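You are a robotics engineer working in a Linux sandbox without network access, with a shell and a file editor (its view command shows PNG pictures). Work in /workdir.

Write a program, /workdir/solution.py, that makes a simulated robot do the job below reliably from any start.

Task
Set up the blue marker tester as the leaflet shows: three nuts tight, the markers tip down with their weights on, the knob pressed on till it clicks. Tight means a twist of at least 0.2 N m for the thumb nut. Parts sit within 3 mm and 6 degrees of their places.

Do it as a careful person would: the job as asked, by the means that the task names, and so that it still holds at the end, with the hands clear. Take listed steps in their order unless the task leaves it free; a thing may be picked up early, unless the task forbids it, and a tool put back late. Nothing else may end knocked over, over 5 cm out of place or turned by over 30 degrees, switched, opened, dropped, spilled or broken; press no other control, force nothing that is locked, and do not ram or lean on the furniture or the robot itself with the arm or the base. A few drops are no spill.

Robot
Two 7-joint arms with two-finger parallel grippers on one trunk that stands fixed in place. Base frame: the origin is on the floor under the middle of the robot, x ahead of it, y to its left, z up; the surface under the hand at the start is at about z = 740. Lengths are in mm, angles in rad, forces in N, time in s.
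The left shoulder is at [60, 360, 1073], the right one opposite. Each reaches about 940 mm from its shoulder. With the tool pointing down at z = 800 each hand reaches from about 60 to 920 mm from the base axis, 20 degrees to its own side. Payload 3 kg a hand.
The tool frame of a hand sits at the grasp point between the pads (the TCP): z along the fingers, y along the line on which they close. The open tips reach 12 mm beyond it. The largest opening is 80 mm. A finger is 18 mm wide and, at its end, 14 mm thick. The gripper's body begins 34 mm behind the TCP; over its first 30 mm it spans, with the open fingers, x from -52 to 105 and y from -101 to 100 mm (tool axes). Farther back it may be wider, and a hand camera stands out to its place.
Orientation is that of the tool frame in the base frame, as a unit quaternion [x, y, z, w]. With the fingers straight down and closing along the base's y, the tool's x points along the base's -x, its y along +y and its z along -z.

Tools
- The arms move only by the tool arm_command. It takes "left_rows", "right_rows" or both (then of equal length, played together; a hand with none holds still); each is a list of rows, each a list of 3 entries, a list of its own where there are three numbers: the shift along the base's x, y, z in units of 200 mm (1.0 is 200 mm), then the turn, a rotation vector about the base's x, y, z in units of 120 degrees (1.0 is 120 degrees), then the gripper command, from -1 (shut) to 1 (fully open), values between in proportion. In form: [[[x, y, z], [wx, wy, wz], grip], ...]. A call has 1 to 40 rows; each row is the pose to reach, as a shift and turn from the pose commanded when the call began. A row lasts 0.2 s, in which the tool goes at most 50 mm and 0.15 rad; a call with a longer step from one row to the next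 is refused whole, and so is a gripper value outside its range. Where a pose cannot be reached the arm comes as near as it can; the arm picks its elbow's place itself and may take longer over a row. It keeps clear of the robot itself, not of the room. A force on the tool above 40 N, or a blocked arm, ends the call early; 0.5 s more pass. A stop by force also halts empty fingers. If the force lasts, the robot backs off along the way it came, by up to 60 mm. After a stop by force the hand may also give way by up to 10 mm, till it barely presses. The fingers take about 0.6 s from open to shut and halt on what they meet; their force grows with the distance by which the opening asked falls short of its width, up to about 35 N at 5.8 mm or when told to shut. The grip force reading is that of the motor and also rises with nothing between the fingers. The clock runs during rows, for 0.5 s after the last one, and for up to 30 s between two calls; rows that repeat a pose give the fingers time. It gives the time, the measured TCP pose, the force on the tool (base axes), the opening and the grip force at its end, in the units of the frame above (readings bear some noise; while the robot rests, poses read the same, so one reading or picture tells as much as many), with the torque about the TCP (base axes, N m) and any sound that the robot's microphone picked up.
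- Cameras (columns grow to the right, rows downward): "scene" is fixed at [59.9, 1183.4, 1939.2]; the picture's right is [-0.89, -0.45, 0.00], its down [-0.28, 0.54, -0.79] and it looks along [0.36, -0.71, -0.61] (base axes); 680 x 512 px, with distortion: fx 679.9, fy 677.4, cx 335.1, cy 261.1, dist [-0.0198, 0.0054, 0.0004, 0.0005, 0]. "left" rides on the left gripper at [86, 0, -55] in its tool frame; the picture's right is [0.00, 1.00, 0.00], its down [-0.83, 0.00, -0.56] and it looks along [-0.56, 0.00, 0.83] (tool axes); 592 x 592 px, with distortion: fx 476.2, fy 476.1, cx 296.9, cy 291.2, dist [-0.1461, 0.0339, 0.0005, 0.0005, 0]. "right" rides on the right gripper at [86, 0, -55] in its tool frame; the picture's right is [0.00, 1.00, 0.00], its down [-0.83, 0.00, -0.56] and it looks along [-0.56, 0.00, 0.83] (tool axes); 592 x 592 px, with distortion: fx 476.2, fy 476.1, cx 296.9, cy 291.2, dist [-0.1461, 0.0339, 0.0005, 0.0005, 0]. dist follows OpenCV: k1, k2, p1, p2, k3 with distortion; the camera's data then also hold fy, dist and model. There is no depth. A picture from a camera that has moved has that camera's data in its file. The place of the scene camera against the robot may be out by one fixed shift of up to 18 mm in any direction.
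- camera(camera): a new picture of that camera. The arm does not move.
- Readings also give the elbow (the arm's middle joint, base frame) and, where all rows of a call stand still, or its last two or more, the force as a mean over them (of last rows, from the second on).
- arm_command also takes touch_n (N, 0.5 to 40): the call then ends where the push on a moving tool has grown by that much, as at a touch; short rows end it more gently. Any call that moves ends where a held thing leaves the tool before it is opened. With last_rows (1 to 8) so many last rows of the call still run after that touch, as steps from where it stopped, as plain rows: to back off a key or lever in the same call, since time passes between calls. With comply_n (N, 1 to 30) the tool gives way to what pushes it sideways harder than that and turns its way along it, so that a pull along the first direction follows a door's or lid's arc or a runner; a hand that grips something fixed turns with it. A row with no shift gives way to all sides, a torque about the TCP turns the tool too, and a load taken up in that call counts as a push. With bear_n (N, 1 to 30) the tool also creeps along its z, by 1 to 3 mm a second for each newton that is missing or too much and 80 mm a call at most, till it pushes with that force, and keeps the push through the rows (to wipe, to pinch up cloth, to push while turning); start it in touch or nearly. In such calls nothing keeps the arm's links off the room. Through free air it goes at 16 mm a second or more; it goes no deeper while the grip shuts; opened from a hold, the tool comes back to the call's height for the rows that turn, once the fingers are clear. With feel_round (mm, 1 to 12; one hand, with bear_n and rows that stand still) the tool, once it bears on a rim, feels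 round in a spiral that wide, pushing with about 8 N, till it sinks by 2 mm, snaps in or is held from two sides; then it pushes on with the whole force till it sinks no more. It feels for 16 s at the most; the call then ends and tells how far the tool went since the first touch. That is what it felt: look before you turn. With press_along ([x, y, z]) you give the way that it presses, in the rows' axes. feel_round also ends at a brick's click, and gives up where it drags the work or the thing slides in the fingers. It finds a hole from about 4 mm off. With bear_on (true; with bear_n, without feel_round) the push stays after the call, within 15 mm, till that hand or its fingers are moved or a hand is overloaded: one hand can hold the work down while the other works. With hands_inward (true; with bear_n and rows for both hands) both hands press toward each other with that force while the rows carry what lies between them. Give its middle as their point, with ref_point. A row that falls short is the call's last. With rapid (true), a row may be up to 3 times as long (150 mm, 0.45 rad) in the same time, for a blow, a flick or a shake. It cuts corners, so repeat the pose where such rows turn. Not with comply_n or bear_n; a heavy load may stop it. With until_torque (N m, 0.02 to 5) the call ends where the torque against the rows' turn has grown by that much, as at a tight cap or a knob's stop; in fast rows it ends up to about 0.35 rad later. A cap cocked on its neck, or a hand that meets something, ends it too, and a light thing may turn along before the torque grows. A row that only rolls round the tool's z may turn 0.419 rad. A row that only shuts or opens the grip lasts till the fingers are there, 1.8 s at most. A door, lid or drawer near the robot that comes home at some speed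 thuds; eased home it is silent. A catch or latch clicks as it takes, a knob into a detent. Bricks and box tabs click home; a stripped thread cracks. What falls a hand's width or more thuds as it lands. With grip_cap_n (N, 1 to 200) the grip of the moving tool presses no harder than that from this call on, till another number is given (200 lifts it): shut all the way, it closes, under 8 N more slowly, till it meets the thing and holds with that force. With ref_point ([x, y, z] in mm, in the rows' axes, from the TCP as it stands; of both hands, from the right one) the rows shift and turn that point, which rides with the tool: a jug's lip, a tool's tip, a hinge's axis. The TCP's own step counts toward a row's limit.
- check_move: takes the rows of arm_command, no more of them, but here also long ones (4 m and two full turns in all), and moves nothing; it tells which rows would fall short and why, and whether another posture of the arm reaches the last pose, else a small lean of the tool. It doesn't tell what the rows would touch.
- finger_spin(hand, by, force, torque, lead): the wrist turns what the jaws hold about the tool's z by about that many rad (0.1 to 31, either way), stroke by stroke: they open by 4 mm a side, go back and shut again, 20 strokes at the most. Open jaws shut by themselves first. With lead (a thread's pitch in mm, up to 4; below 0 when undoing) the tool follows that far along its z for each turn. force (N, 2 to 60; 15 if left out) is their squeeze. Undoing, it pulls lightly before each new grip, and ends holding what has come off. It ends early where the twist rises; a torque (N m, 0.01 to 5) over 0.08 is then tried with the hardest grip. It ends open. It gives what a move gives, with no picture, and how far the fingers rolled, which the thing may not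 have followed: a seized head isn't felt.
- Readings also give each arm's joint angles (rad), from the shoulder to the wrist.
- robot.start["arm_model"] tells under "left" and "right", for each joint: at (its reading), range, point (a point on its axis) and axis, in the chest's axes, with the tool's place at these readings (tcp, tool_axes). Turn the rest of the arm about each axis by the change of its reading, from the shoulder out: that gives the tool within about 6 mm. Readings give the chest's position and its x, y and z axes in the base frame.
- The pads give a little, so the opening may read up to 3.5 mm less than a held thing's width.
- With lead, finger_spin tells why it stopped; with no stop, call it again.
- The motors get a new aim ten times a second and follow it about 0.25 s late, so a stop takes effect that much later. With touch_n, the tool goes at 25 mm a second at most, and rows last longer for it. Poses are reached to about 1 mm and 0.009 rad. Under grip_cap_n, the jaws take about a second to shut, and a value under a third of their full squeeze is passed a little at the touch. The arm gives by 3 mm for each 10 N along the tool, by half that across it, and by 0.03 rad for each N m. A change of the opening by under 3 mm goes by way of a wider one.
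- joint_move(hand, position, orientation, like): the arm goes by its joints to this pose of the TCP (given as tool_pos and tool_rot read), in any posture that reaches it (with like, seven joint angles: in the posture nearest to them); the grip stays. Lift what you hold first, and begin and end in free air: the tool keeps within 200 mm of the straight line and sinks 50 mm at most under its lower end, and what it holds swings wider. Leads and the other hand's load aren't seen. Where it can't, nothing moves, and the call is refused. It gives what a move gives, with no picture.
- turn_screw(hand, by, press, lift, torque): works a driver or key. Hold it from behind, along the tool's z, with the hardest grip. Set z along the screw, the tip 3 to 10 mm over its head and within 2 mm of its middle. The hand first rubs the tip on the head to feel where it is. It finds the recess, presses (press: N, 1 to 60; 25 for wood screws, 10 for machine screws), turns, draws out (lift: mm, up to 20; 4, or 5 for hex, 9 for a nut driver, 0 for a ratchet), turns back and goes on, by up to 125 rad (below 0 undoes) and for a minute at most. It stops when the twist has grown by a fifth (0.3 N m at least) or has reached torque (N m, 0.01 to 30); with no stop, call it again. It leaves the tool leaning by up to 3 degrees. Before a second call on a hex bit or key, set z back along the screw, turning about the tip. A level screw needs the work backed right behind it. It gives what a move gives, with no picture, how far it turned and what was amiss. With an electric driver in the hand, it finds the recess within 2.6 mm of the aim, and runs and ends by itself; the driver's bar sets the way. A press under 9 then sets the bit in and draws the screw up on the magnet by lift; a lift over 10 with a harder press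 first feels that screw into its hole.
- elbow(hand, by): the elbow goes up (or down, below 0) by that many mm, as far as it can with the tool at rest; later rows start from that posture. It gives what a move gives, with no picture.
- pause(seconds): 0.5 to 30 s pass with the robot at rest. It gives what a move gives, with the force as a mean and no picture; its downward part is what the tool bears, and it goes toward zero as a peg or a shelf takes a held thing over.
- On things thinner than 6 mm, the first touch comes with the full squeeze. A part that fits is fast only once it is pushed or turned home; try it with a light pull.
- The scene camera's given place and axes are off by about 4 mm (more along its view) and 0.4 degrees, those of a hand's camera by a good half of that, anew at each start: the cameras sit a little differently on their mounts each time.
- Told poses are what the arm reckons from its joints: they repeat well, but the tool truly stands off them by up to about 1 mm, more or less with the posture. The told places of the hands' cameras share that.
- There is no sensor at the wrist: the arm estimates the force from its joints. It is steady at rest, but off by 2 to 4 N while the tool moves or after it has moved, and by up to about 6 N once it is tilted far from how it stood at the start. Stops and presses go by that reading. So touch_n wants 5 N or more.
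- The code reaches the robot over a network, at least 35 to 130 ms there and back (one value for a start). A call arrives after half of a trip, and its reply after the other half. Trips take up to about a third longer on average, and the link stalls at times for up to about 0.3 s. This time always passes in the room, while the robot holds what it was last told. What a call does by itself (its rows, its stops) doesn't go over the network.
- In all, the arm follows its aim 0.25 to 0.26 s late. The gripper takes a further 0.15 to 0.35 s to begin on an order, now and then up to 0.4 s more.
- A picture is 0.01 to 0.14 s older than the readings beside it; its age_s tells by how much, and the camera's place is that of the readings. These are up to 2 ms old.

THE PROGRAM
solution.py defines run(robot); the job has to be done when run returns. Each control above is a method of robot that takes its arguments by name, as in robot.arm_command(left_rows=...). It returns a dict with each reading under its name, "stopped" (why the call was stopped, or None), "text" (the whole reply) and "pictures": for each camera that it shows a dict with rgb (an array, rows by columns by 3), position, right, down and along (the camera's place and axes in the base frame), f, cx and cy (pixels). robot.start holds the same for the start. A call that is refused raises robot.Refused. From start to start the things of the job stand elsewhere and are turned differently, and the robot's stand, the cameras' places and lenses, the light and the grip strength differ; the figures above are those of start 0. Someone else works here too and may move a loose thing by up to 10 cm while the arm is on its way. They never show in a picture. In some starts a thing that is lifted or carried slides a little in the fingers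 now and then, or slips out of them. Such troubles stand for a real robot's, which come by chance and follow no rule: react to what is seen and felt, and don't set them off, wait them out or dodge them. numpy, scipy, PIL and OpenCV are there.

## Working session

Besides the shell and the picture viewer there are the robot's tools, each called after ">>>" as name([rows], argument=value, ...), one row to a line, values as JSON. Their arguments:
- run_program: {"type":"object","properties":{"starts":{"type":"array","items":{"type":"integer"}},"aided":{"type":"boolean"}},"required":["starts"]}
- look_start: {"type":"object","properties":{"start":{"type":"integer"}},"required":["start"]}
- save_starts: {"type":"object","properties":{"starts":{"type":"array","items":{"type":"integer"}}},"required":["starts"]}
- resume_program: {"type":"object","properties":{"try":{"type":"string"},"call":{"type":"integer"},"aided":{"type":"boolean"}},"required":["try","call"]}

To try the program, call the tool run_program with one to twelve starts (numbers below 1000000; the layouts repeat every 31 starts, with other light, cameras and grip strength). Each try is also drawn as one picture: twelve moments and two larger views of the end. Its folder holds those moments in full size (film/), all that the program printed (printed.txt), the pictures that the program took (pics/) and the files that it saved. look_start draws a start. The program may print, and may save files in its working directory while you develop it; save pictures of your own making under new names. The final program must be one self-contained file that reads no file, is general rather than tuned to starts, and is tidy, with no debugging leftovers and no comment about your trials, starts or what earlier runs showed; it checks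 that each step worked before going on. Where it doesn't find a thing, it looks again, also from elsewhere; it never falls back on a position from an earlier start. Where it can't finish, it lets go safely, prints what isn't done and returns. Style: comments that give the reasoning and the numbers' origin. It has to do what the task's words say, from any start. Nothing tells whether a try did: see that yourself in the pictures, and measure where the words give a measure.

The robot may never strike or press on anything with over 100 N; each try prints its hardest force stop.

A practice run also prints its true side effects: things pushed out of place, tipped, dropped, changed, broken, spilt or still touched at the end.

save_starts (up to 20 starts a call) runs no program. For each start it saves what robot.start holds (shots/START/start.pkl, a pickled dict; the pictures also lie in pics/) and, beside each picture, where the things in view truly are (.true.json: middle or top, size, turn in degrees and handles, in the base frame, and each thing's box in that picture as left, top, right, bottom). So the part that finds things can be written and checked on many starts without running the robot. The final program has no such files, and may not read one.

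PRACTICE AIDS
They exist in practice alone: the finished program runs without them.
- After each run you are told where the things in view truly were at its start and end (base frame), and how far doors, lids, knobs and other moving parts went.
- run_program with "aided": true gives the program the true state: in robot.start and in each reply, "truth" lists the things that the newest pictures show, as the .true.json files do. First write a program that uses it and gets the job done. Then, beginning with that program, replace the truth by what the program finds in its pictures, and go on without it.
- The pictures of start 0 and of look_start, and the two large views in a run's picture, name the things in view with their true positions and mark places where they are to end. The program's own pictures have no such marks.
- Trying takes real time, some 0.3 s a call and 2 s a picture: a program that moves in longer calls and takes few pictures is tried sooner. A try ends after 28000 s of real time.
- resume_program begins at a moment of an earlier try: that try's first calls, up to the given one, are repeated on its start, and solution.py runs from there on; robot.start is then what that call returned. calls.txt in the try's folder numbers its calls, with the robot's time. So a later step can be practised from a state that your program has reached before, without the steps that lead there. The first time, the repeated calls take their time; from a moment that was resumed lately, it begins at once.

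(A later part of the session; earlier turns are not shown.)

>>> run_program(starts=[5,7,13,16,18,19,22,23,29,14,12,4], aided=true)

```text
start 5: the program ran to its end; ended at 1033 s after 465 calls; force stops 0; side effects: none; picture: runs/037_start5/film.png
truly, at the start (base frame, mm): thrust ring middle [566.0, -204.0, 745.0], turned -77.0 degrees; test disc middle [669.0, -393.0, 750.0], turned 173.0 degrees; pillar middle [720.0, 66.0, 785.0], turned -90.0 degrees; pillar middle [720.0, 20.0, 785.0], turned -90.0 degrees; bridge bar middle [430.0, -155.0, 745.0], turned -105.0 degrees; guide bush middle [798.0, -188.0, 755.0], turned -80.0 degrees; test marker middle [770.0, 19.0, 820.0], turned -90.0 degrees; load weight middle [531.0, -128.0, 754.0], turned 88.0 degrees; guide bush middle [573.0, 151.0, 755.0], turned 129.0 degrees; test marker middle [770.0, -27.0, 820.0], turned -90.0 degrees; load weight middle [641.0, -14.0, 764.0], turned 38.0 degrees; guide bush middle [501.0, -6.0, 755.0], turned -13.0 degrees; test marker middle [768.0, 66.0, 820.0], turned -90.0 degrees; load weight middle [631.0, 132.0, 754.0], turned 14.0 degrees; thumb nut middle [714.0, 152.0, 747.0], turned -51.0 degrees; thumb nut middle [431.0, -96.0, 757.0], turned -5.0 degrees
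truly, at the end (base frame, mm): test disc middle [701.0, -190.0, 800.0], turned -164.0 degrees; pillar middle [742.0, -278.0, 815.0], turned 106.0 degrees; pillar middle [742.0, -102.0, 815.0], turned -106.0 degrees; bridge bar middle [742.0, -190.0, 855.0], turned -90.0 degrees; guide bush middle [742.0, -150.0, 859.0], turned -22.0 degrees; test marker middle [742.0, -149.0, 862.0], turned -98.0 degrees; load weight middle [742.0, -148.0, 928.0], turned 110.0 degrees; guide bush middle [742.0, -230.0, 859.0], turned 104.0 degrees; test marker middle [742.0, -189.0, 862.0], turned -134.0 degrees; load weight middle [743.0, -187.0, 928.0], turned 105.0 degrees; guide bush middle [742.0, -190.0, 859.0], turned -33.0 degrees; test marker middle [743.0, -229.0, 862.0], turned -74.0 degrees; load weight middle [743.0, -228.0, 928.0], turned -17.0 degrees; thumb nut middle [742.0, -102.0, 867.0], turned -60.0 degrees; thumb nut middle [700.0, -190.0, 817.0], turned -54.0 degrees; thumb nut middle [742.0, -278.0, 867.0], turned 65.0 degrees
t24 c20 RAKE nut [870.2  80.  747.5]
t927 c401 G c -0.1 -0.3 | t -0.3 +0.7 | t +0.3 +0.4 | t -0.1 -0.2
t1028 c464 G c -0.1 -0.3 | t -0.1 -0.3 w -0.5 +1.9 =2.0 | t -0.3 -0.7 w +0.6 +2.4 =2.5 | t +0.2 -0.3 w +0.9 +2.0 =2.1
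t1033 c465 The tester is set up.

start 7: the program ran to its end; ended at 1352 s after 640 calls; force stops 0; side effects: none; picture: runs/037_start7/film.png
truly, at the start (base frame, mm): thrust ring middle [599.0, 84.0, 755.0], turned 105.0 degrees; test disc middle [628.0, -305.0, 750.0], turned 69.0 degrees; pillar middle [720.0, 166.0, 785.0], turned -90.0 degrees; pillar middle [720.0, 120.0, 785.0], turned -90.0 degrees; bridge bar middle [560.0, -90.0, 745.0], turned -90.0 degrees; guide bush middle [442.0, 5.0, 755.0], turned -76.0 degrees; test marker middle [770.0, 119.0, 820.0], turned -90.0 degrees; load weight middle [582.0, 253.0, 754.0], turned -93.0 degrees; guide bush middle [714.0, 260.0, 755.0], turned -168.0 degrees; test marker middle [770.0, 73.0, 820.0], turned -90.0 degrees; load weight middle [858.0, 187.0, 754.0], turned 74.0 degrees; guide bush middle [794.0, 37.0, 755.0], turned -22.0 degrees; test marker middle [768.0, 166.0, 820.0], turned -90.0 degrees; load weight middle [602.0, -154.0, 754.0], turned 140.0 degrees; thumb nut middle [488.0, -116.0, 747.0], turned -174.0 degrees; thumb nut middle [593.0, -65.0, 747.0], turned 2.0 degrees
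truly, at the end (base frame, mm): test disc middle [700.0, -90.0, 800.0], turned 84.0 degrees; pillar middle [742.0, -177.0, 815.0], turned 82.0 degrees; pillar middle [742.0, -2.0, 815.0], turned -106.0 degrees; bridge bar middle [742.0, -90.0, 855.0], turned -90.0 degrees; guide bush middle [742.0, -50.0, 859.0], turned -101.0 degrees; test marker middle [741.0, -50.0, 862.0], turned -70.0 degrees; load weight middle [744.0, -129.0, 928.0], turned -3.0 degrees; guide bush middle [742.0, -90.0, 859.0], turned -173.0 degrees; test marker middle [741.0, -90.0, 862.0], turned -79.0 degrees; load weight middle [740.0, -90.0, 928.0], turned 29.0 degrees; guide bush middle [742.0, -130.0, 859.0], turned -104.0 degrees; test marker middle [743.0, -130.0, 862.0], turned -52.0 degrees; load weight middle [740.0, -51.0, 928.0], turned -152.0 degrees; thumb nut middle [742.0, -2.0, 867.0], turned 164.0 degrees; thumb nut middle [700.0, -90.0, 817.0], turned -12.0 degrees; thumb nut middle [742.0, -178.0, 867.0], turned 78.0 degrees
t80 c34 RAKE bush [794.9  37.1 755. ]
t287 c118 Looking again: the knob doesn't go home.
t1107 c480 G c -0.1 -0.2 | t -0.5 +0.4 | t -0.8 -0.7 | t -0.5 +0.9
t1210 c545 G c -0.0 -0.1 | t +0.7 +0.8 w -1.9 -1.5 =2.4 | t +0.8 -0.6 w -2.9 -0.8 =3.0 | t +0.3 +0.7 w +1.7 -2.9 =3.4
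t1271 c589 G c +0.0 -0.2 | t +0.6 +0.9 w -1.9 -1.6 =2.5 | t +0.8 -0.3 w +1.0 -2.9 =3.0 | t +0.2 +0.2 w +1.9 +0.0 =1.9
t1310 c614 G c +0.0 -0.3 | t +0.7 +0.8 w -2.0 -1.7 =2.6 | t -0.4 -0.7 w +3.0 +0.6 =3.0 | t +0.3 +0.2 w +1.9 +0.2 =1.9
t1348 c639 G c -0.0 -0.3 | t +0.5 +0.9 w -2.0 -1.7 =2.6 | t -0.4 -0.2 w -2.4 -0.8 =2.5 | t +0.1 +0.2 w +2.0 +0.3 =2.0
t1352 c640 The tester is set up.

start 13: the program ran to its end; ended at 1244 s after 540 calls; force stops 0; side effects: none; picture: runs/037_start13/film.png
truly, at the start (base frame, mm): thrust ring middle [482.0, -5.0, 745.0], turned 91.0 degrees; test disc middle [704.0, -371.0, 750.0], turned -93.0 degrees; pillar middle [720.0, 116.0, 785.0], turned -90.0 degrees; pillar middle [720.0, 70.0, 785.0], turned -90.0 degrees; bridge bar middle [560.0, -140.0, 745.0], turned -90.0 degrees; guide bush middle [897.0, 115.0, 755.0], turned -56.0 degrees; test marker middle [770.0, 69.0, 820.0], turned -90.0 degrees; load weight middle [604.0, -58.0, 754.0], turned 102.0 degrees; guide bush middle [574.0, -114.0, 765.0], turned 51.0 degrees; test marker middle [770.0, 23.0, 820.0], turned -90.0 degrees; load weight middle [548.0, 66.0, 764.0], turned 121.0 degrees; guide bush middle [707.0, -10.0, 761.0], turned 29.0 degrees; test marker middle [768.0, 116.0, 820.0], turned -90.0 degrees; load weight middle [668.0, 199.0, 754.0], turned 135.0 degrees; thumb nut middle [485.0, -87.0, 747.0], turned -21.0 degrees; thumb nut middle [585.0, -298.0, 747.0], turned -162.0 degrees
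truly, at the end (base frame, mm): test disc middle [700.0, -140.0, 800.0], turned -82.0 degrees; pillar middle [742.0, -52.0, 815.0], turned -38.0 degrees; bridge bar middle [742.0, -140.0, 855.0], turned -90.0 degrees; test marker middle [743.0, -101.0, 862.0], turned -60.0 degrees; load weight middle [744.0, -101.0, 928.0], turned 176.0 degrees; test marker middle [742.0, -139.0, 862.0], turned -80.0 degrees; load weight middle [741.0, -137.0, 928.0], turned 91.0 degrees; test marker middle [743.0, -180.0, 862.0], turned -66.0 degrees; load weight middle [744.0, -180.0, 928.0], turned -171.0 degrees; thumb nut middle [742.0, -52.0, 867.0], turned -62.0 degrees; thumb nut middle [700.0, -140.0, 817.0], turned -172.0 degrees; speed knob middle [642.0, -222.0, 789.0], turned 149.0 degrees; ink core middle [590.0, -504.0, 794.0], turned -90.0 degrees; marker barrel middle [590.0, -552.0, 790.0], turned -90.0 degrees; ink core middle [640.0, -504.0, 794.0], turned -90.0 degrees; marker barrel middle [640.0, -552.0, 790.0], turned -90.0 degrees
t202 c88 RAKE bush [897.1 115.3 755. ]
t1144 c476 G c -0.4 -0.1 | t +0.6 -0.6 | t -0.7 +0.3 | t -0.3 -0.2
t1240 c539 G c -0.4 -0.1 | t +0.5 -0.7 w +2.3 -0.8 =2.5 | t +0.7 -0.2 w -0.9 +2.5 =2.7 | t +0.2 +0.0 w +2.1 -0.5 =2.2
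t1244 c540 The tester is set up.

start 16: the program ran to its end; ended at 1686 s after 764 calls; force stops 0; side effects: none; picture: runs/037_start16/film.png
truly, at the start (base frame, mm): thrust ring middle [838.0, 79.0, 745.0], turned 65.0 degrees; test disc middle [628.0, -425.0, 750.0], turned -39.0 degrees; pillar middle [720.0, 66.0, 785.0], turned -90.0 degrees; pillar middle [720.0, 20.0, 785.0], turned -90.0 degrees; bridge bar middle [553.0, -178.0, 745.0], turned -92.0 degrees; guide bush middle [469.0, -196.0, 755.0], turned 122.0 degrees; test marker middle [770.0, 18.0, 820.0], turned -90.0 degrees; load weight middle [590.0, -180.0, 753.0], turned -94.0 degrees; guide bush middle [797.0, 138.0, 755.0], turned 42.0 degrees; test marker middle [770.0, -28.0, 820.0], turned -90.0 degrees; load weight middle [797.0, -182.0, 754.0], turned -25.0 degrees; guide bush middle [795.0, -339.0, 755.0], turned -138.0 degrees; test marker middle [768.0, 66.0, 820.0], turned -90.0 degrees; load weight middle [485.0, 31.0, 754.0], turned 29.0 degrees; thumb nut middle [469.0, -132.0, 747.0], turned 153.0 degrees; thumb nut middle [738.0, 175.0, 747.0], turned 162.0 degrees
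truly, at the end (base frame, mm): 
t23 c20 RAKE ring [839.   78.7 745. ]
t1021 c459 G c -0.4 -0.4 | t -0.3 +0.6 | t +0.2 +1.0 | t -0.2 +0.2
t1087 c483 Looking again: the left weight doesn't go home.
t1138 c514 G c -0.5 -0.4 | t +0.1 -0.2 | t +0.2 +1.0 | t +0.0 +0.3
t1204 c538 Looking again: the left weight doesn't go home.
t1256 c569 G c -0.3 -0.4 | t -0.1 -0.5 | t +0.1 +1.0 | t +0.1 +0.3
t1321 c593 Looking again: the left weight doesn't go home.
t1373 c624 G c -0.3 -0.4 | t +0.1 -0.2 | t -0.0 +1.1 | t +0.1 +0.4
t1438 c648 Looking again: the left weight doesn't go home.
t1490 c679 G c -0.3 -0.5 | t -0.5 -0.4 | t +0.1 +1.1 | t +0.1 +0.4
t1556 c703 Looking again: the left weight doesn't go home.
t1608 c734 G c -0.3 -0.4 | t -0.1 -0.3 | t -0.1 +1.1 | t +0.1 +0.4
t1673 c758 Looking again: the left weight doesn't go home.
t1686 c764 Not done: the left weight, the middle weight, the right weight.

start 18: the program ran to its end; ended at 1627 s after 819 calls; force stops 0; side effects: none; picture: runs/037_start18/film.png
truly, at the start (base frame, mm): thrust ring middle [653.0, 10.0, 745.0], turned 111.0 degrees; test disc middle [583.0, -310.0, 750.0], turned 37.0 degrees; pillar middle [770.0, 166.0, 785.0], turned -90.0 degrees; pillar middle [770.0, 120.0, 785.0], turned -90.0 degrees; bridge bar middle [604.0, -97.0, 745.0], turned -91.0 degrees; guide bush middle [443.0, 7.0, 755.0], turned 81.0 degrees; test marker middle [820.0, 119.0, 820.0], turned -90.0 degrees; load weight middle [925.0, 205.0, 754.0], turned -33.0 degrees; guide bush middle [593.0, -42.0, 765.0], turned -85.0 degrees; test marker middle [820.0, 73.0, 820.0], turned -90.0 degrees; load weight middle [615.0, 230.0, 754.0], turned 130.0 degrees; guide bush middle [544.0, 153.0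, 755.0], turned -66.0 degrees; test marker middle [818.0, 166.0, 820.0], turned -90.0 degrees; load weight middle [539.0, -134.0, 754.0], turned -134.0 degrees; thumb nut middle [686.0, 90.0, 757.0], turned -119.0 degrees; thumb nut middle [589.0, 14.0, 752.0], turned 131.0 degrees
truly, at the end (base frame, mm): test disc middle [750.0, -90.0, 800.0], turned 74.0 degrees; load weight middle [790.0, -130.0, 928.0], turned -71.0 degrees; load weight middle [789.0, -91.0, 928.0], turned 108.0 degrees; test marker middle [791.0, -130.0, 862.0], turned -36.0 degrees; load weight middle [792.0, -48.0, 928.0], turned -141.0 degrees; speed knob middle [692.0, -172.0, 789.0], turned 174.0 degrees; ink core middle [640.0, -454.0, 794.0], turned -90.0 degrees; marker barrel middle [640.0, -502.0, 790.0], turned -90.0 degrees; ink core middle [690.0, -454.0, 794.0], turned -90.0 degrees; marker barrel middle [690.0, -502.0, 790.0], turned -90.0 degrees; wiper tray middle [635.0, 590.0, 755.0], turned -90.0 degrees; ink core middle [740.0, -454.0, 794.0], turned -90.0 degrees; marker barrel middle [740.0, -502.0, 790.0], turned -90.0 degrees; barrel holder middle [715.0, -478.0, 752.0], turned -90.0 degrees
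t1049 c422 G c +0.6 -0.0 | t -1.6 -0.2 | t +0.0 -0.0 | t -0.8 +0.8
t1182 c500 G c +0.7 +0.1 | t -0.3 -0.8 w -2.5 -0.2 =2.6 | t -0.5 -0.6 w -2.6 +0.1 =2.7 | t -0.5 +0.2 w -2.7 -0.0 =2.7
t1225 c527 G c +0.7 +0.1 | t -0.3 -0.8 w -2.5 -0.1 =2.7 | t -0.5 -0.6 w -2.6 +0.1 =2.8 | t +0.1 -0.2 w -3.0 -0.5 =3.1
t1312 c590 G c +0.8 +0.1 | t -0.5 -0.3 w -2.5 -1.6 =3.1 | t -0.4 -0.7 w -2.8 -0.6 =2.9 | t -0.5 -0.0 w -2.6 -0.2 =2.6
t1375 c636 G c +0.8 -0.0 | t -0.2 -0.1 w -3.2 -1.4 =3.6 | t +0.3 -0.7 w -2.9 -1.0 =3.1 | t -0.5 -0.0 w -2.8 -0.4 =3.0
t1463 c703 G c +0.7 +0.2 | t +0.1 +0.1 w -2.7 -2.0 =3.4 | t +0.3 -0.5 w -3.1 +0.1 =3.2 | t -0.4 -0.0 w -2.8 -1.1 =3.1
t1555 c770 G c +0.8 +0.1 | t -1.0 -0.5 w -1.3 +1.4 =2.1 | t -0.0 -0.4 w -2.4 -2.4 =3.4 | t +0.2 +0.2 w -2.7 -1.2 =3.0
t1622 c818 G c +0.8 +0.1 | t -1.0 -0.6 w -0.3 +1.7 =2.0 | t +0.2 +0.6 w -3.0 -2.0 =3.7 | t -0.6 -1.2 w -2.7 +0.3 =2.8
t1627 c819 All is fitted, but a weight may be over 3 mm off its place.

start 19: the program ran to its end; ended at 1438 s after 662 calls; force stops 0; side effects: none; picture: runs/037_start19/film.png
truly, at the start (base frame, mm): thrust ring middle [536.0, 98.0, 745.0], turned 175.0 degrees; test disc middle [666.0, -387.0, 750.0], turned -179.0 degrees; pillar middle [770.0, 116.0, 785.0], turned -90.0 degrees; pillar middle [770.0, 70.0, 785.0], turned -90.0 degrees; bridge bar middle [622.0, -197.0, 745.0], turned -81.0 degrees; guide bush middle [528.0, -88.0, 755.0], turned -128.0 degrees; test marker middle [820.0, 69.0, 820.0], turned -90.0 degrees; load weight middle [847.0, -22.0, 754.0], turned 168.0 degrees; guide bush middle [642.0, -140.0, 755.0], turned 176.0 degrees; test marker middle [820.0, 23.0, 820.0], turned -90.0 degrees; load weight middle [833.0, 232.0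, 754.0], turned -150.0 degrees; guide bush middle [620.0, 100.0, 765.0], turned 107.0 degrees; test marker middle [818.0, 116.0, 820.0], turned -90.0 degrees; load weight middle [882.0, 150.0, 754.0], turned 145.0 degrees; thumb nut middle [668.0, 149.0, 752.0], turned -64.0 degrees; thumb nut middle [664.0, -286.0, 752.0], turned 171.0 degrees
truly, at the end (base frame, mm): test disc middle [750.0, -139.0, 800.0], turned -69.0 degrees; pillar middle [792.0, -228.0, 815.0], turned -7.0 degrees; pillar middle [792.0, -52.0, 815.0], turned -15.0 degrees; bridge bar middle [792.0, -140.0, 855.0], turned -90.0 degrees; guide bush middle [792.0, -140.0, 859.0], turned -135.0 degrees; test marker middle [791.0, -99.0, 862.0], turned -37.0 degrees; load weight middle [789.0, -140.0, 928.0], turned 150.0 degrees; guide bush middle [792.0, -100.0, 859.0], turned -97.0 degrees; test marker middle [791.0, -140.0, 862.0], turned -65.0 degrees; load weight middle [793.0, -177.0, 928.0], turned -170.0 degrees; guide bush middle [792.0, -180.0, 859.0], turned 92.0 degrees; test marker middle [792.0, -179.0, 862.0], turned -59.0 degrees; load weight middle [790.0, -98.0, 928.0], turned 116.0 degrees; thumb nut middle [792.0, -228.0, 867.0], turned -117.0 degrees; thumb nut middle [792.0, -52.0, 867.0], turned -180.0 degrees; thumb nut middle [750.0, -140.0, 817.0], turned -89.0 degrees
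t114 c50 RAKE weight [847.6 -21.6 754. ]
t1053 c456 G c +0.0 -0.2 | t -0.3 -0.5 | t -1.4 -0.7 | t +0.9 -0.5
t1164 c519 Looking again: the weight slipped out of the right hand.
t1250 c562 Looking again: the weight slipped out of the right hand.
t1395 c636 G c +0.2 -0.3 | t +0.1 -0.5 w -2.1 +1.5 =2.6 | t +0.1 -0.2 w -2.5 -0.0 =2.5 | t +0.2 +0.1 w +2.9 +0.6 =2.9
t1433 c661 G c +0.3 -0.3 | t -0.0 -0.5 w -2.3 +1.3 =2.6 | t +0.1 -0.4 w -2.7 -0.2 =2.7 | t +0.1 -0.7 w +0.4 +2.3 =2.3
t1438 c662 The tester is set up.

start 22: the program ran to its end; ended at 471 s after 179 calls; force stops 0; side effects: none; picture: runs/037_start22/film.png
truly, at the start (base frame, mm): thrust ring middle [627.0, -124.0, 755.0], turned -86.0 degrees; test disc middle [753.0, -309.0, 750.0], turned -111.0 degrees; pillar middle [770.0, 166.0, 785.0], turned -90.0 degrees; pillar middle [770.0, 120.0, 785.0], turned -90.0 degrees; bridge bar middle [610.0, -90.0, 745.0], turned -90.0 degrees; guide bush middle [613.0, 234.0, 755.0], turned -83.0 degrees; test marker middle [820.0, 119.0, 820.0], turned -90.0 degrees; load weight middle [647.0, -4.0, 753.0], turned 91.0 degrees; guide bush middle [695.0, 40.0, 761.0], turned -160.0 degrees; test marker middle [820.0, 73.0, 820.0], turned -90.0 degrees; load weight middle [490.0, -21.0, 754.0], turned -30.0 degrees; guide bush middle [859.0, 58.0, 755.0], turned -75.0 degrees; test marker middle [818.0, 166.0, 820.0], turned -90.0 degrees; load weight middle [911.0, 274.0, 754.0], turned 50.0 degrees; thumb nut middle [558.0, -184.0, 747.0], turned 135.0 degrees; thumb nut middle [552.0, 20.0, 747.0], turned 148.0 degrees
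truly, at the end (base frame, mm): test disc middle [753.0, -309.0, 750.0], turned -111.0 degrees; pillar middle [770.0, 166.0, 785.0], turned -90.0 degrees; pillar middle [770.0, 120.0, 785.0], turned -90.0 degrees; guide bush middle [613.0, 234.0, 755.0], turned -83.0 degrees; test marker middle [821.0, 119.0, 820.0], turned -90.0 degrees; load weight middle [647.0, -4.0, 753.0], turned 91.0 degrees; test marker middle [821.0, 73.0, 820.0], turned -90.0 degrees; guide bush middle [859.0, 58.0, 755.0], turned -76.0 degrees; test marker middle [820.0, 166.0, 820.0], turned -90.0 degrees; load weight middle [911.0, 274.0, 754.0], turned 50.0 degrees; thumb nut middle [558.0, -184.0, 747.0], turned 135.0 degrees; speed knob middle [488.0, -268.0, 749.0], turned -136.0 degrees; ink core middle [640.0, -454.0, 794.0], turned -90.0 degrees; marker barrel middle [640.0, -502.0, 790.0], turned -90.0 degrees; ink core middle [690.0, -454.0, 794.0], turned -90.0 degrees; marker barrel middle [690.0, -502.0, 790.0], turned -90.0 degrees
t134 c63 RAKE bush [858.2  58.3 754.9]
t169 c78 Looking again: no way to get at the bush.
t197 c97 Looking again: no way to get at the bush.
t258 c117 Looking again: no way to get at the bush.
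t316 c137 Looking again: no way to get at the bush.
t374 c157 Looking again: no way to get at the bush.
t433 c177 Looking again: no way to get at the bush.
t471 c179 Not done: the knob, the thrust ring, the disc, the nut on the spindle, the left pillar, the right pillar, the bar, the left nut, the right nut, the left bush, the middle bush, the right bush, the blac

start 23: the program ran to its end; ended at 1112 s after 520 calls; force stops 0; side effects: none; picture: runs/037_start23/film.png
truly, at the start (base frame, mm): thrust ring middle [838.0, 182.0, 745.0], turned -145.0 degrees; test disc middle [721.0, -368.0, 750.0], turned -107.0 degrees; pillar middle [770.0, 116.0, 785.0], turned -90.0 degrees; pillar middle [770.0, 70.0, 785.0], turned -90.0 degrees; bridge bar middle [480.0, 95.0, 745.0], turned -77.0 degrees; guide bush middle [601.0, -190.0, 755.0], turned -2.0 degrees; test marker middle [820.0, 69.0, 820.0], turned -90.0 degrees; load weight middle [558.0, 117.0, 754.0], turned 31.0 degrees; guide bush middle [693.0, 247.0, 755.0], turned 141.0 degrees; test marker middle [820.0, 23.0, 820.0], turned -90.0 degrees; load weight middle [781.0, 199.0, 754.0], turned -69.0 degrees; guide bush middle [693.0, 105.0, 765.0], turned -161.0 degrees; test marker middle [818.0, 116.0, 820.0], turned -90.0 degrees; load weight middle [850.0, -126.0, 754.0], turned -130.0 degrees; thumb nut middle [618.0, -110.0, 747.0], turned 93.0 degrees; thumb nut middle [617.0, 216.0, 747.0], turned -134.0 degrees
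truly, at the end (base frame, mm): test disc middle [750.0, -140.0, 800.0], turned -91.0 degrees; pillar middle [792.0, -228.0, 815.0], turned -8.0 degrees; pillar middle [792.0, -51.0, 815.0], turned -16.0 degrees; bridge bar middle [792.0, -140.0, 855.0], turned -90.0 degrees; guide bush middle [792.0, -100.0, 859.0], turned 4.0 degrees; test marker middle [791.0, -99.0, 862.0], turned -39.0 degrees; load weight middle [792.0, -138.0, 928.0], turned 76.0 degrees; guide bush middle [793.0, -180.0, 859.0], turned -5.0 degrees; test marker middle [792.0, -139.0, 862.0], turned -62.0 degrees; load weight middle [793.0, -178.0, 928.0], turned -137.0 degrees; guide bush middle [792.0, -140.0, 859.0], turned -178.0 degrees; test marker middle [793.0, -179.0, 862.0], turned -60.0 degrees; load weight middle [791.0, -98.0, 928.0], turned -55.0 degrees; thumb nut middle [750.0, -140.0, 817.0], turned 99.0 degrees; thumb nut middle [792.0, -228.0, 867.0], turned -159.0 degrees; thumb nut middle [792.0, -52.0, 867.0], turned 145.0 degrees
t911 c397 G c +0.0 -0.2 | t -0.2 +0.5 | t +0.5 +0.2 | t -0.4 -0.3
t1042 c475 G c +0.1 -0.3 | t -0.1 +0.6 w -1.8 +1.8 =2.6 | t +0.2 +0.8 w +1.1 -3.8 =3.9 | t +0.8 -0.8 w -3.0 +0.7 =3.0
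t1107 c519 G c +0.2 -0.3 | t -0.1 +0.6 w -1.6 +1.9 =2.5 | t +0.1 +0.8 w -0.1 +1.7 =1.7 | t +0.4 +0.6 w +0.6 +1.8 =1.9
t1112 c520 The tester is set up.

start 29: the program ran to its end; ended at 1075 s after 494 calls; force stops 0; side effects: none; picture: runs/037_start29/film.png
truly, at the start (base frame, mm): thrust ring middle [479.0, 12.0, 745.0], turned 5.0 degrees; test disc middle [742.0, -374.0, 750.0], turned 76.0 degrees; pillar middle [770.0, 116.0, 785.0], turned -90.0 degrees; pillar middle [770.0, 70.0, 785.0], turned -90.0 degrees; bridge bar middle [487.0, -224.0, 745.0], turned 1.0 degrees; guide bush middle [809.0, 219.0, 755.0], turned 22.0 degrees; test marker middle [820.0, 69.0, 820.0], turned -90.0 degrees; load weight middle [627.0, -121.0, 754.0], turned -59.0 degrees; guide bush middle [574.0, -154.0, 755.0], turned 42.0 degrees; test marker middle [820.0, 23.0, 820.0], turned -90.0 degrees; load weight middle [507.0, -100.0, 754.0], turned -125.0 degrees; guide bush middle [562.0, 84.0, 755.0], turned 76.0 degrees; test marker middle [818.0, 116.0, 820.0], turned -90.0 degrees; load weight middle [575.0, -76.0, 754.0], turned 84.0 degrees; thumb nut middle [707.0, 187.0, 747.0], turned 148.0 degrees; thumb nut middle [889.0, 103.0, 747.0], turned 5.0 degrees
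truly, at the end (base frame, mm): test disc middle [750.0, -140.0, 800.0], turned 90.0 degrees; pillar middle [792.0, -228.0, 815.0], turned -8.0 degrees; pillar middle [792.0, -52.0, 815.0], turned -97.0 degrees; bridge bar middle [792.0, -140.0, 855.0], turned 90.0 degrees; guide bush middle [793.0, -180.0, 859.0], turned -16.0 degrees; test marker middle [791.0, -99.0, 862.0], turned -37.0 degrees; load weight middle [790.0, -99.0, 928.0], turned -28.0 degrees; guide bush middle [792.0, -99.0, 859.0], turned 42.0 degrees; test marker middle [791.0, -139.0, 862.0], turned -60.0 degrees; load weight middle [792.0, -178.0, 928.0], turned -139.0 degrees; guide bush middle [792.0, -140.0, 859.0], turned 39.0 degrees; test marker middle [792.0, -179.0, 862.0], turned -59.0 degrees; load weight middle [790.0, -139.0, 928.0], turned 99.0 degrees; thumb nut middle [792.0, -52.0, 867.0], turned 143.0 degrees; thumb nut middle [792.0, -228.0, 867.0], turned -40.0 degrees; thumb nut middle [750.0, -140.0, 817.0], turned -45.0 degrees
t25 c20 RAKE nut [889.6 102.7 747.5]
t934 c405 G c +0.2 -0.2 | t -0.0 +0.3 | t -0.6 -0.1 | t +0.5 +0.1
t1030 c468 G c +0.2 -0.2 | t -0.8 +0.7 w +2.1 -2.8 =3.5 | t -0.5 +0.7 w -1.9 +0.7 =2.0 | t +0.2 +0.1 w +0.2 +2.0 =2.0
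t1070 c493 G c +0.2 -0.3 | t -0.2 +0.4 w -2.2 +1.2 =2.5 | t -0.4 +0.8 w -2.1 +0.6 =2.2 | t +0.3 +0.1 w +0.1 +2.0 =2.0
t1075 c494 The tester is set up.

start 14: the program ran to its end; ended at 200 s after 88 calls; force stops 0; side effects: none; picture: runs/037_start14/film.png
truly, at the start (base frame, mm): thrust ring middle [559.0, -66.0, 745.0], turned 13.0 degrees; test disc middle [701.0, -414.0, 750.0], turned -97.0 degrees; pillar middle [720.0, 66.0, 785.0], turned -90.0 degrees; pillar middle [720.0, 20.0, 785.0], turned -90.0 degrees; bridge bar middle [568.0, -204.0, 745.0], turned -88.0 degrees; guide bush middle [874.0, 50.0, 755.0], turned -175.0 degrees; test marker middle [770.0, 18.0, 820.0], turned -90.0 degrees; load weight middle [491.0, 12.0, 754.0], turned 147.0 degrees; guide bush middle [509.0, -237.0, 755.0], turned 135.0 degrees; test marker middle [770.0, -28.0, 820.0], turned -90.0 degrees; load weight middle [601.0, -163.0, 753.0], turned -96.0 degrees; guide bush middle [620.0, 152.0, 755.0], turned 28.0 degrees; test marker middle [768.0, 66.0, 820.0], turned -90.0 degrees; load weight middle [876.0, 121.0, 754.0], turned -3.0 degrees; thumb nut middle [507.0, -124.0, 747.0], turned 164.0 degrees; thumb nut middle [513.0, -323.0, 747.0], turned 135.0 degrees
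truly, at the end (base frame, mm): thrust ring middle [559.0, -66.0, 745.0], turned 13.0 degrees; test disc middle [701.0, -414.0, 750.0], turned -97.0 degrees; pillar middle [720.0, 66.0, 785.0], turned -90.0 degrees; pillar middle [720.0, 20.0, 785.0], turned -90.0 degrees; bridge bar middle [440.0, -200.0, 745.0], turned -90.0 degrees; guide bush middle [544.0, 153.0, 755.0], turned 105.0 degrees; test marker middle [769.0, 21.0, 820.0], turned -90.0 degrees; load weight middle [491.0, 12.0, 754.0], turned 147.0 degrees; guide bush middle [509.0, -237.0, 755.0], turned 135.0 degrees; test marker middle [771.0, -27.0, 820.0], turned -90.0 degrees; load weight middle [601.0, -164.0, 753.0], turned -96.0 degrees; guide bush middle [620.0, 152.0, 755.0], turned 28.0 degrees; test marker middle [768.0, 66.0, 820.0], turned -90.0 degrees; load weight middle [876.0, 121.0, 754.0], turned -3.0 degrees; thumb nut middle [507.0, -124.0, 747.0], turned 164.0 degrees; thumb nut middle [513.0, -323.0, 747.0], turned 135.0 degrees
t83 c34 RAKE bush [875.1  50.9 755. ]
t170 c63 Looking again: the place meant for the bush is taken.
t173 c66 Looking again: the place meant for the bush is taken.
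t176 c69 Looking again: the place meant for the bush is taken.
t179 c72 Looking again: the place meant for the bush is taken.
t182 c75 Looking again: the place meant for the bush is taken.
t186 c78 Looking again: the place meant for the bush is taken.
t200 c88 Not done: the knob, the thrust ring, the disc, the nut on the spindle, the left pillar, the right pillar, the bar, the left nut, the right nut, the left bush, the middle bush, the right bush, the blac

start 12: the program ran to its end; ended at 1631 s after 857 calls; force stops 0; side effects: none; picture: runs/037_start12/film.png
truly, at the start (base frame, mm): thrust ring middle [612.0, 44.0, 745.0], turned 76.0 degrees; test disc middle [704.0, -259.0, 750.0], turned 75.0 degrees; pillar middle [770.0, 216.0, 785.0], turned -90.0 degrees; pillar middle [770.0, 170.0, 785.0], turned -90.0 degrees; bridge bar middle [557.0, -79.0, 745.0], turned 36.0 degrees; guide bush middle [825.0, 284.0, 755.0], turned 173.0 degrees; test marker middle [820.0, 168.0, 820.0], turned -90.0 degrees; load weight middle [562.0, 12.0, 754.0], turned 98.0 degrees; guide bush middle [629.0, -111.0, 755.0], turned -151.0 degrees; test marker middle [820.0, 122.0, 820.0], turned -90.0 degrees; load weight middle [519.0, 104.0, 754.0], turned 170.0 degrees; guide bush middle [665.0, 270.0, 753.0], turned 0.0 degrees; test marker middle [818.0, 216.0, 820.0], turned -90.0 degrees; load weight middle [845.0, 75.0, 754.0], turned -41.0 degrees; thumb nut middle [477.0, 204.0, 747.0], turned 71.0 degrees; thumb nut middle [702.0, 114.0, 757.0], turned -5.0 degrees
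truly, at the end (base frame, mm): test disc middle [750.0, -40.0, 800.0], turned 98.0 degrees; pillar middle [792.0, -128.0, 815.0], turned -98.0 degrees; pillar middle [792.0, 48.0, 815.0], turned -107.0 degrees; bridge bar middle [792.0, -41.0, 855.0], turned 90.0 degrees; guide bush middle [791.0, -41.0, 859.0], turned 168.0 degrees; test marker middle [791.0, 0.0, 862.0], turned -15.0 degrees; load weight middle [790.0, 2.0, 928.0], turned 105.0 degrees; guide bush middle [791.0, -1.0, 859.0], turned -126.0 degrees; test marker middle [791.0, -41.0, 862.0], turned -52.0 degrees; load weight middle [794.0, -79.0, 928.0], turned -25.0 degrees; guide bush middle [792.0, -80.0, 859.0], turned 9.0 degrees; test marker middle [792.0, -80.0, 862.0], turned -43.0 degrees; load weight middle [790.0, -41.0, 928.0], turned -51.0 degrees; thumb nut middle [792.0, 48.0, 867.0], turned 63.0 degrees; thumb nut middle [750.0, -40.0, 817.0], turned -82.0 degrees; thumb nut middle [792.0, -128.0, 867.0], turned -98.0 degrees
t24 c20 RAKE weight [844.9  74.8 754. ]
t1079 c466 G c +0.4 -0.0 | t -1.0 +0.2 | t -1.2 -0.3 | t -1.5 +1.1
t1182 c531 G c +0.5 -0.0 | t -0.8 +0.1 w -3.4 -1.0 =3.6 | t -0.0 -0.9 w -3.7 -0.4 =3.8 | t -1.1 +0.4 w -2.4 -1.4 =2.9
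t1266 c594 G c +0.5 +0.1 | t -0.4 -0.2 w -3.2 -0.1 =3.3 | t -0.5 -0.7 w -3.3 -1.4 =3.6 | t +0.1 -0.2 w -3.2 +0.2 =3.2
t1348 c657 G c +0.5 +0.2 | t +0.1 +0.1 w -3.6 -1.5 =3.9 | t -0.2 -0.6 w -3.9 -0.9 =4.0 | t -1.5 -0.6 w +1.6 -2.6 =3.1
t1435 c722 G c +0.5 +0.2 | t -1.1 -1.5 w -2.2 +1.3 =2.6 | t +0.1 -0.4 w -4.0 -0.3 =4.1 | t -1.6 -0.2 w +0.9 -3.0 =3.2
t1498 c766 G c +0.5 +0.1 | t -1.0 -1.4 w -2.1 +1.3 =2.5 | t -0.8 -1.3 w -0.7 -2.8 =2.9 | t -1.5 -0.2 w +1.5 -2.6 =3.1
t1563 c812 G c +0.5 +0.0 | t -1.2 -1.5 w -2.0 +1.5 =2.5 | t -0.9 -1.1 w -2.8 -2.0 =3.4 | t -1.5 -0.2 w +2.9 -1.4 =3.2
t1626 c856 G c +0.5 +0.2 | t -1.3 -1.4 w -2.0 +1.5 =2.5 | t -0.8 -0.9 w -2.9 -0.9 =3.0 | t -1.5 -0.2 w +1.6 +1.1 =2.0
t1631 c857 All is fitted, but a weight may be over 3 mm off its place.

start 4: the program ran to its end; ended at 1079 s after 480 calls; force stops 0; side effects: none; picture: runs/037_start4/film.png
truly, at the start (base frame, mm): thrust ring middle [939.0, 262.0, 745.0], turned 51.0 degrees; test disc middle [679.0, -231.0, 750.0], turned 72.0 degrees; pillar middle [720.0, 266.0, 785.0], turned -90.0 degrees; pillar middle [720.0, 220.0, 785.0], turned -90.0 degrees; bridge bar middle [541.0, 7.0, 745.0], turned -90.0 degrees; guide bush middle [549.0, 182.0, 765.0], turned -121.0 degrees; test marker middle [770.0, 218.0, 820.0], turned -90.0 degrees; load weight middle [606.0, 100.0, 754.0], turned 146.0 degrees; guide bush middle [723.0, 158.0, 765.0], turned 28.0 degrees; test marker middle [770.0, 172.0, 820.0], turned -90.0 degrees; load weight middle [424.0, 49.0, 754.0], turned 10.0 degrees; guide bush middle [404.0, 129.0, 755.0], turned -73.0 degrees; test marker middle [768.0, 266.0, 820.0], turned -90.0 degrees; load weight middle [486.0, 51.0,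 754.0], turned -48.0 degrees; thumb nut middle [437.0, 242.0, 747.0], turned 89.0 degrees; thumb nut middle [605.0, 47.0, 747.0], turned -34.0 degrees
truly, at the end (base frame, mm): test disc middle [700.0, 10.0, 800.0], turned -162.0 degrees; pillar middle [742.0, -78.0, 815.0], turned -45.0 degrees; pillar middle [742.0, 98.0, 815.0], turned -16.0 degrees; bridge bar middle [742.0, 10.0, 855.0], turned -90.0 degrees; guide bush middle [742.0, 10.0, 859.0], turned -139.0 degrees; test marker middle [741.0, 49.0, 862.0], turned -61.0 degrees; load weight middle [741.0, 49.0, 928.0], turned 56.0 degrees; guide bush middle [742.0, 50.0, 859.0], turned -16.0 degrees; test marker middle [741.0, 10.0, 862.0], turned -81.0 degrees; load weight middle [740.0, -31.0, 928.0], turned -19.0 degrees; guide bush middle [742.0, -30.0, 859.0], turned -68.0 degrees; test marker middle [741.0, -30.0, 862.0], turned -134.0 degrees; load weight middle [740.0, 9.0, 928.0], turned -64.0 degrees; thumb nut middle [742.0, -78.0, 867.0], turned 45.0 degrees; thumb nut middle [700.0, 10.0, 817.0], turned -136.0 degrees; thumb nut middle [742.0, 98.0, 867.0], turned -127.0 degrees
t24 c20 RAKE ring [938.2 262.3 745. ]
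t148 c65 Looking again: the bar is not where it was.
t967 c414 G c +0.4 +0.2 | t -0.2 -0.2 | t -0.2 -0.1 | t -0.1 -0.5
t1074 c479 G c +0.4 +0.2 | t -0.0 +0.1 w -1.2 -1.3 =1.8 | t +0.7 +0.6 w -1.6 -1.1 =2.0 | t -0.1 +0.2 w -1.5 -0.9 =1.8
t1079 c480 The tester is set up.
```

```bash
cd /workdir; grep -c . /tmp/mc.txt; grep -n "STEP the left weight" -A42 runs/037_start16/log.txt | sed -n 14,50p | cut -c1-230
```

```text
68
753-[1021.4 c459] TAKE weight [481.6 -59.8 754. ] T0.0 right price 1.0 pitch 0 at [0.  0.  4.8] open 40 pick [481.6 -59.8 758.8] lean 0 yaw 82 place [ 743.5 -150.9  932.8] lean 0 yaw 68
754-      . 1026.6 c460 r n18  p[480.4, -64.3, 819.0] F[-2.2, 0.1, -0.5] T[-0.01, -0.27, -0.2] w39.9 g0 e1253  
755-[1026.6 c461] picture: #84 (0.0s)
756-[1026.6 c461] examine: weight was [481.6 -59.8 754. ] T0.0 seen [482.2 -58.2 754. ] T0.0 err [1.2 0.8 0. ] trueT180 (0.2s)
757-      . 1028.8 c462 r n7  p[482.3, -57.9, 786.9] F[-2.5, -0.3, -0.4] T[-0.04, -0.24, -0.1] w39.9 g0 e1234  
758-      . 1029.7 c463 r n2  p[482.2, -58.0, 787.0] F[-2.3, -0.7, -0.4] T[0.0, -0.19, -0.12] w39.9 g0 e1234  
759-      . 1031.9 c464 r n8 {'touch_n': 8} p[481.8, -59.0, 759.0] F[-0.7, -1.0, -1.3] T[0.05, -0.19, 0.05] w39.9 g0 e1219  
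760-      . 1033.0 c465 r n1  p[481.8, -59.0, 759.0] F[-1.2, -0.6, -1.8] T[0.05, -0.25, 0.05] w25.4 g32 e1219  
761-      . 1034.4 c466 r n4  p[481.9, -58.8, 776.9] F[-0.7, -0.1, -2.3] T[-0.01, -0.06, -0.3] w25.4 g31 e1230  
762-      . 1038.1 c467 r n16  p[744.0, -151.4, 964.9] F[-0.7, -0.8, -1.2] T[0.12, -0.18, -0.16] w25.4 g32 e1212  
763-[1038.1 c467]    before: held [-0.9 -0.   5. ] [ 744.3 -150.6  959.9] T0.4
764-[1038.1 c468] picture: #85 (0.0s)
765-[1038.1 c468] look_past_load: held [-0.7 -0.   4.5] load [ 744.3 -150.8  960.4] T0.6 err [1.3 0.2 0.4] trueT179 (0.1s)
766-[1038.1 c468] drift: [-0.   1.3 -0.1] yaw -0.03 (0.1s)
767-[1038.1 c468] sight: goal [ 743.4 -149.6  927.9] mouth [ 742.7 -149.3  927.9] (0.1s)
768-      . 1039.6 c469 r n3  p[742.0, -150.0, 949.9] F[-1.8, -0.4, -0.5] T[-0.06, -0.22, -0.09] w25.4 g33 e1209  
769-      . 1040.8 c470 r n5 {'touch_n': 8} p[742.9, -150.3, 946.5] F[-1.0, -1.1, 0.7] T[-0.08, -0.08, -0.07] w25.4 g32 e1207 stopped in row 4 (right hand): the force on the tool changed by as much as was asked; the commanded pose
770-[1040.8 c470] short: True [-0.3 -0.  14.1] (0.0s)
771-[1040.8 c470] short: True [-0.3 -0.  14.1] (0.0s)
772-      . 1042.2 c471 r n4  p[741.5, -149.8, 964.2] F[-1.3, -0.3, -1.2] T[0.03, -0.14, -0.25] w25.4 g32 e1214  
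773-[1042.2 c471]    before: held [-0.7 -0.   4.5] [ 741.8 -149.1  959.7] T0.1
774-[1042.2 c472] picture: #86 (0.0s)
775-[1042.2 c472] look_past_load: held [-0.6  0.   4.4] load [ 741.7 -149.2  959.8] T0.1 err [ 0.7 -0.2  0.8] trueT180 (0.1s)
776-[1042.2 c472] drift: [-0.2  1.2 -0.2] yaw -0.05 (0.1s)
777-[1042.2 c472] sight: goal [ 743.3 -149.8  927.8] mouth [ 741.3 -150.1  927.9] (0.1s)
778-      . 1043.6 c473 r n3  p[740.6, -149.9, 949.5] F[-1.9, -0.5, -1.6] T[0.09, -0.19, -0.01] w25.4 g32 e1209  
779-      . 1044.8 c474 r n5 {'touch_n': 8} p[740.5, -151.7, 946.6] F[-1.7, -0.1, 0.6] T[-0.04, -0.11, -0.21] w25.4 g32 e1209 stopped in row 4 (right hand): the force on the tool changed by as much as was asked; the commanded pose
780-[1044.8 c474] short: True [-2.5 -1.3 14.4] (0.0s)
781-      . 1062.0 c475 r n2 {'bear_n': 12, 'feel_round': 4, 'press_along': [0, 0, -1]} p[742.5, -151.2, 946.3] F[-2.1, -0.6, 7.3] T[0.04, -0.27, -0.15] w25.4 g32 e1207  ['the right tool went since the first touch: [1.1, 0.2, 0.0]
782-      . 1063.1 c476 r n5 {'touch_n': 8} p[742.1, -151.3, 946.4] F[-0.9, -0.6, 1.0] T[0.11, -0.23, -0.24] w25.4 g32 e1208 stopped in row 3 (right hand): the force on the tool changed by as much as was asked; the commanded pose 
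--
839:[1117.2 c507] STEP the left weight
840-      . 1128.0 c508 l n28  p[399.1, 479.9, 1060.1] F[-2.4, -2.3, -1.2] T[0.26, -0.23, -0.06] w79.9 g0 e1299  
841-      . 1130.0 c509 r n7  p[769.0, -197.4, 981.8] F[-2.8, -0.1, -1.0] T[-0.18, -0.33, -0.08] w79.9 g0 e1189  
842-[1130.0 c510] picture: #101 (0.0s)
843-[1130.0 c510] drift: [-1.3  0.3  0.1] yaw -0.06 (0.1s)
844-      . 1135.3 c511 r n23  p[683.9, -232.5, 983.0] F[-1.4, -1.4, 0.4] T[0.22, -0.22, -0.21] w79.9 g0 e1277  
```

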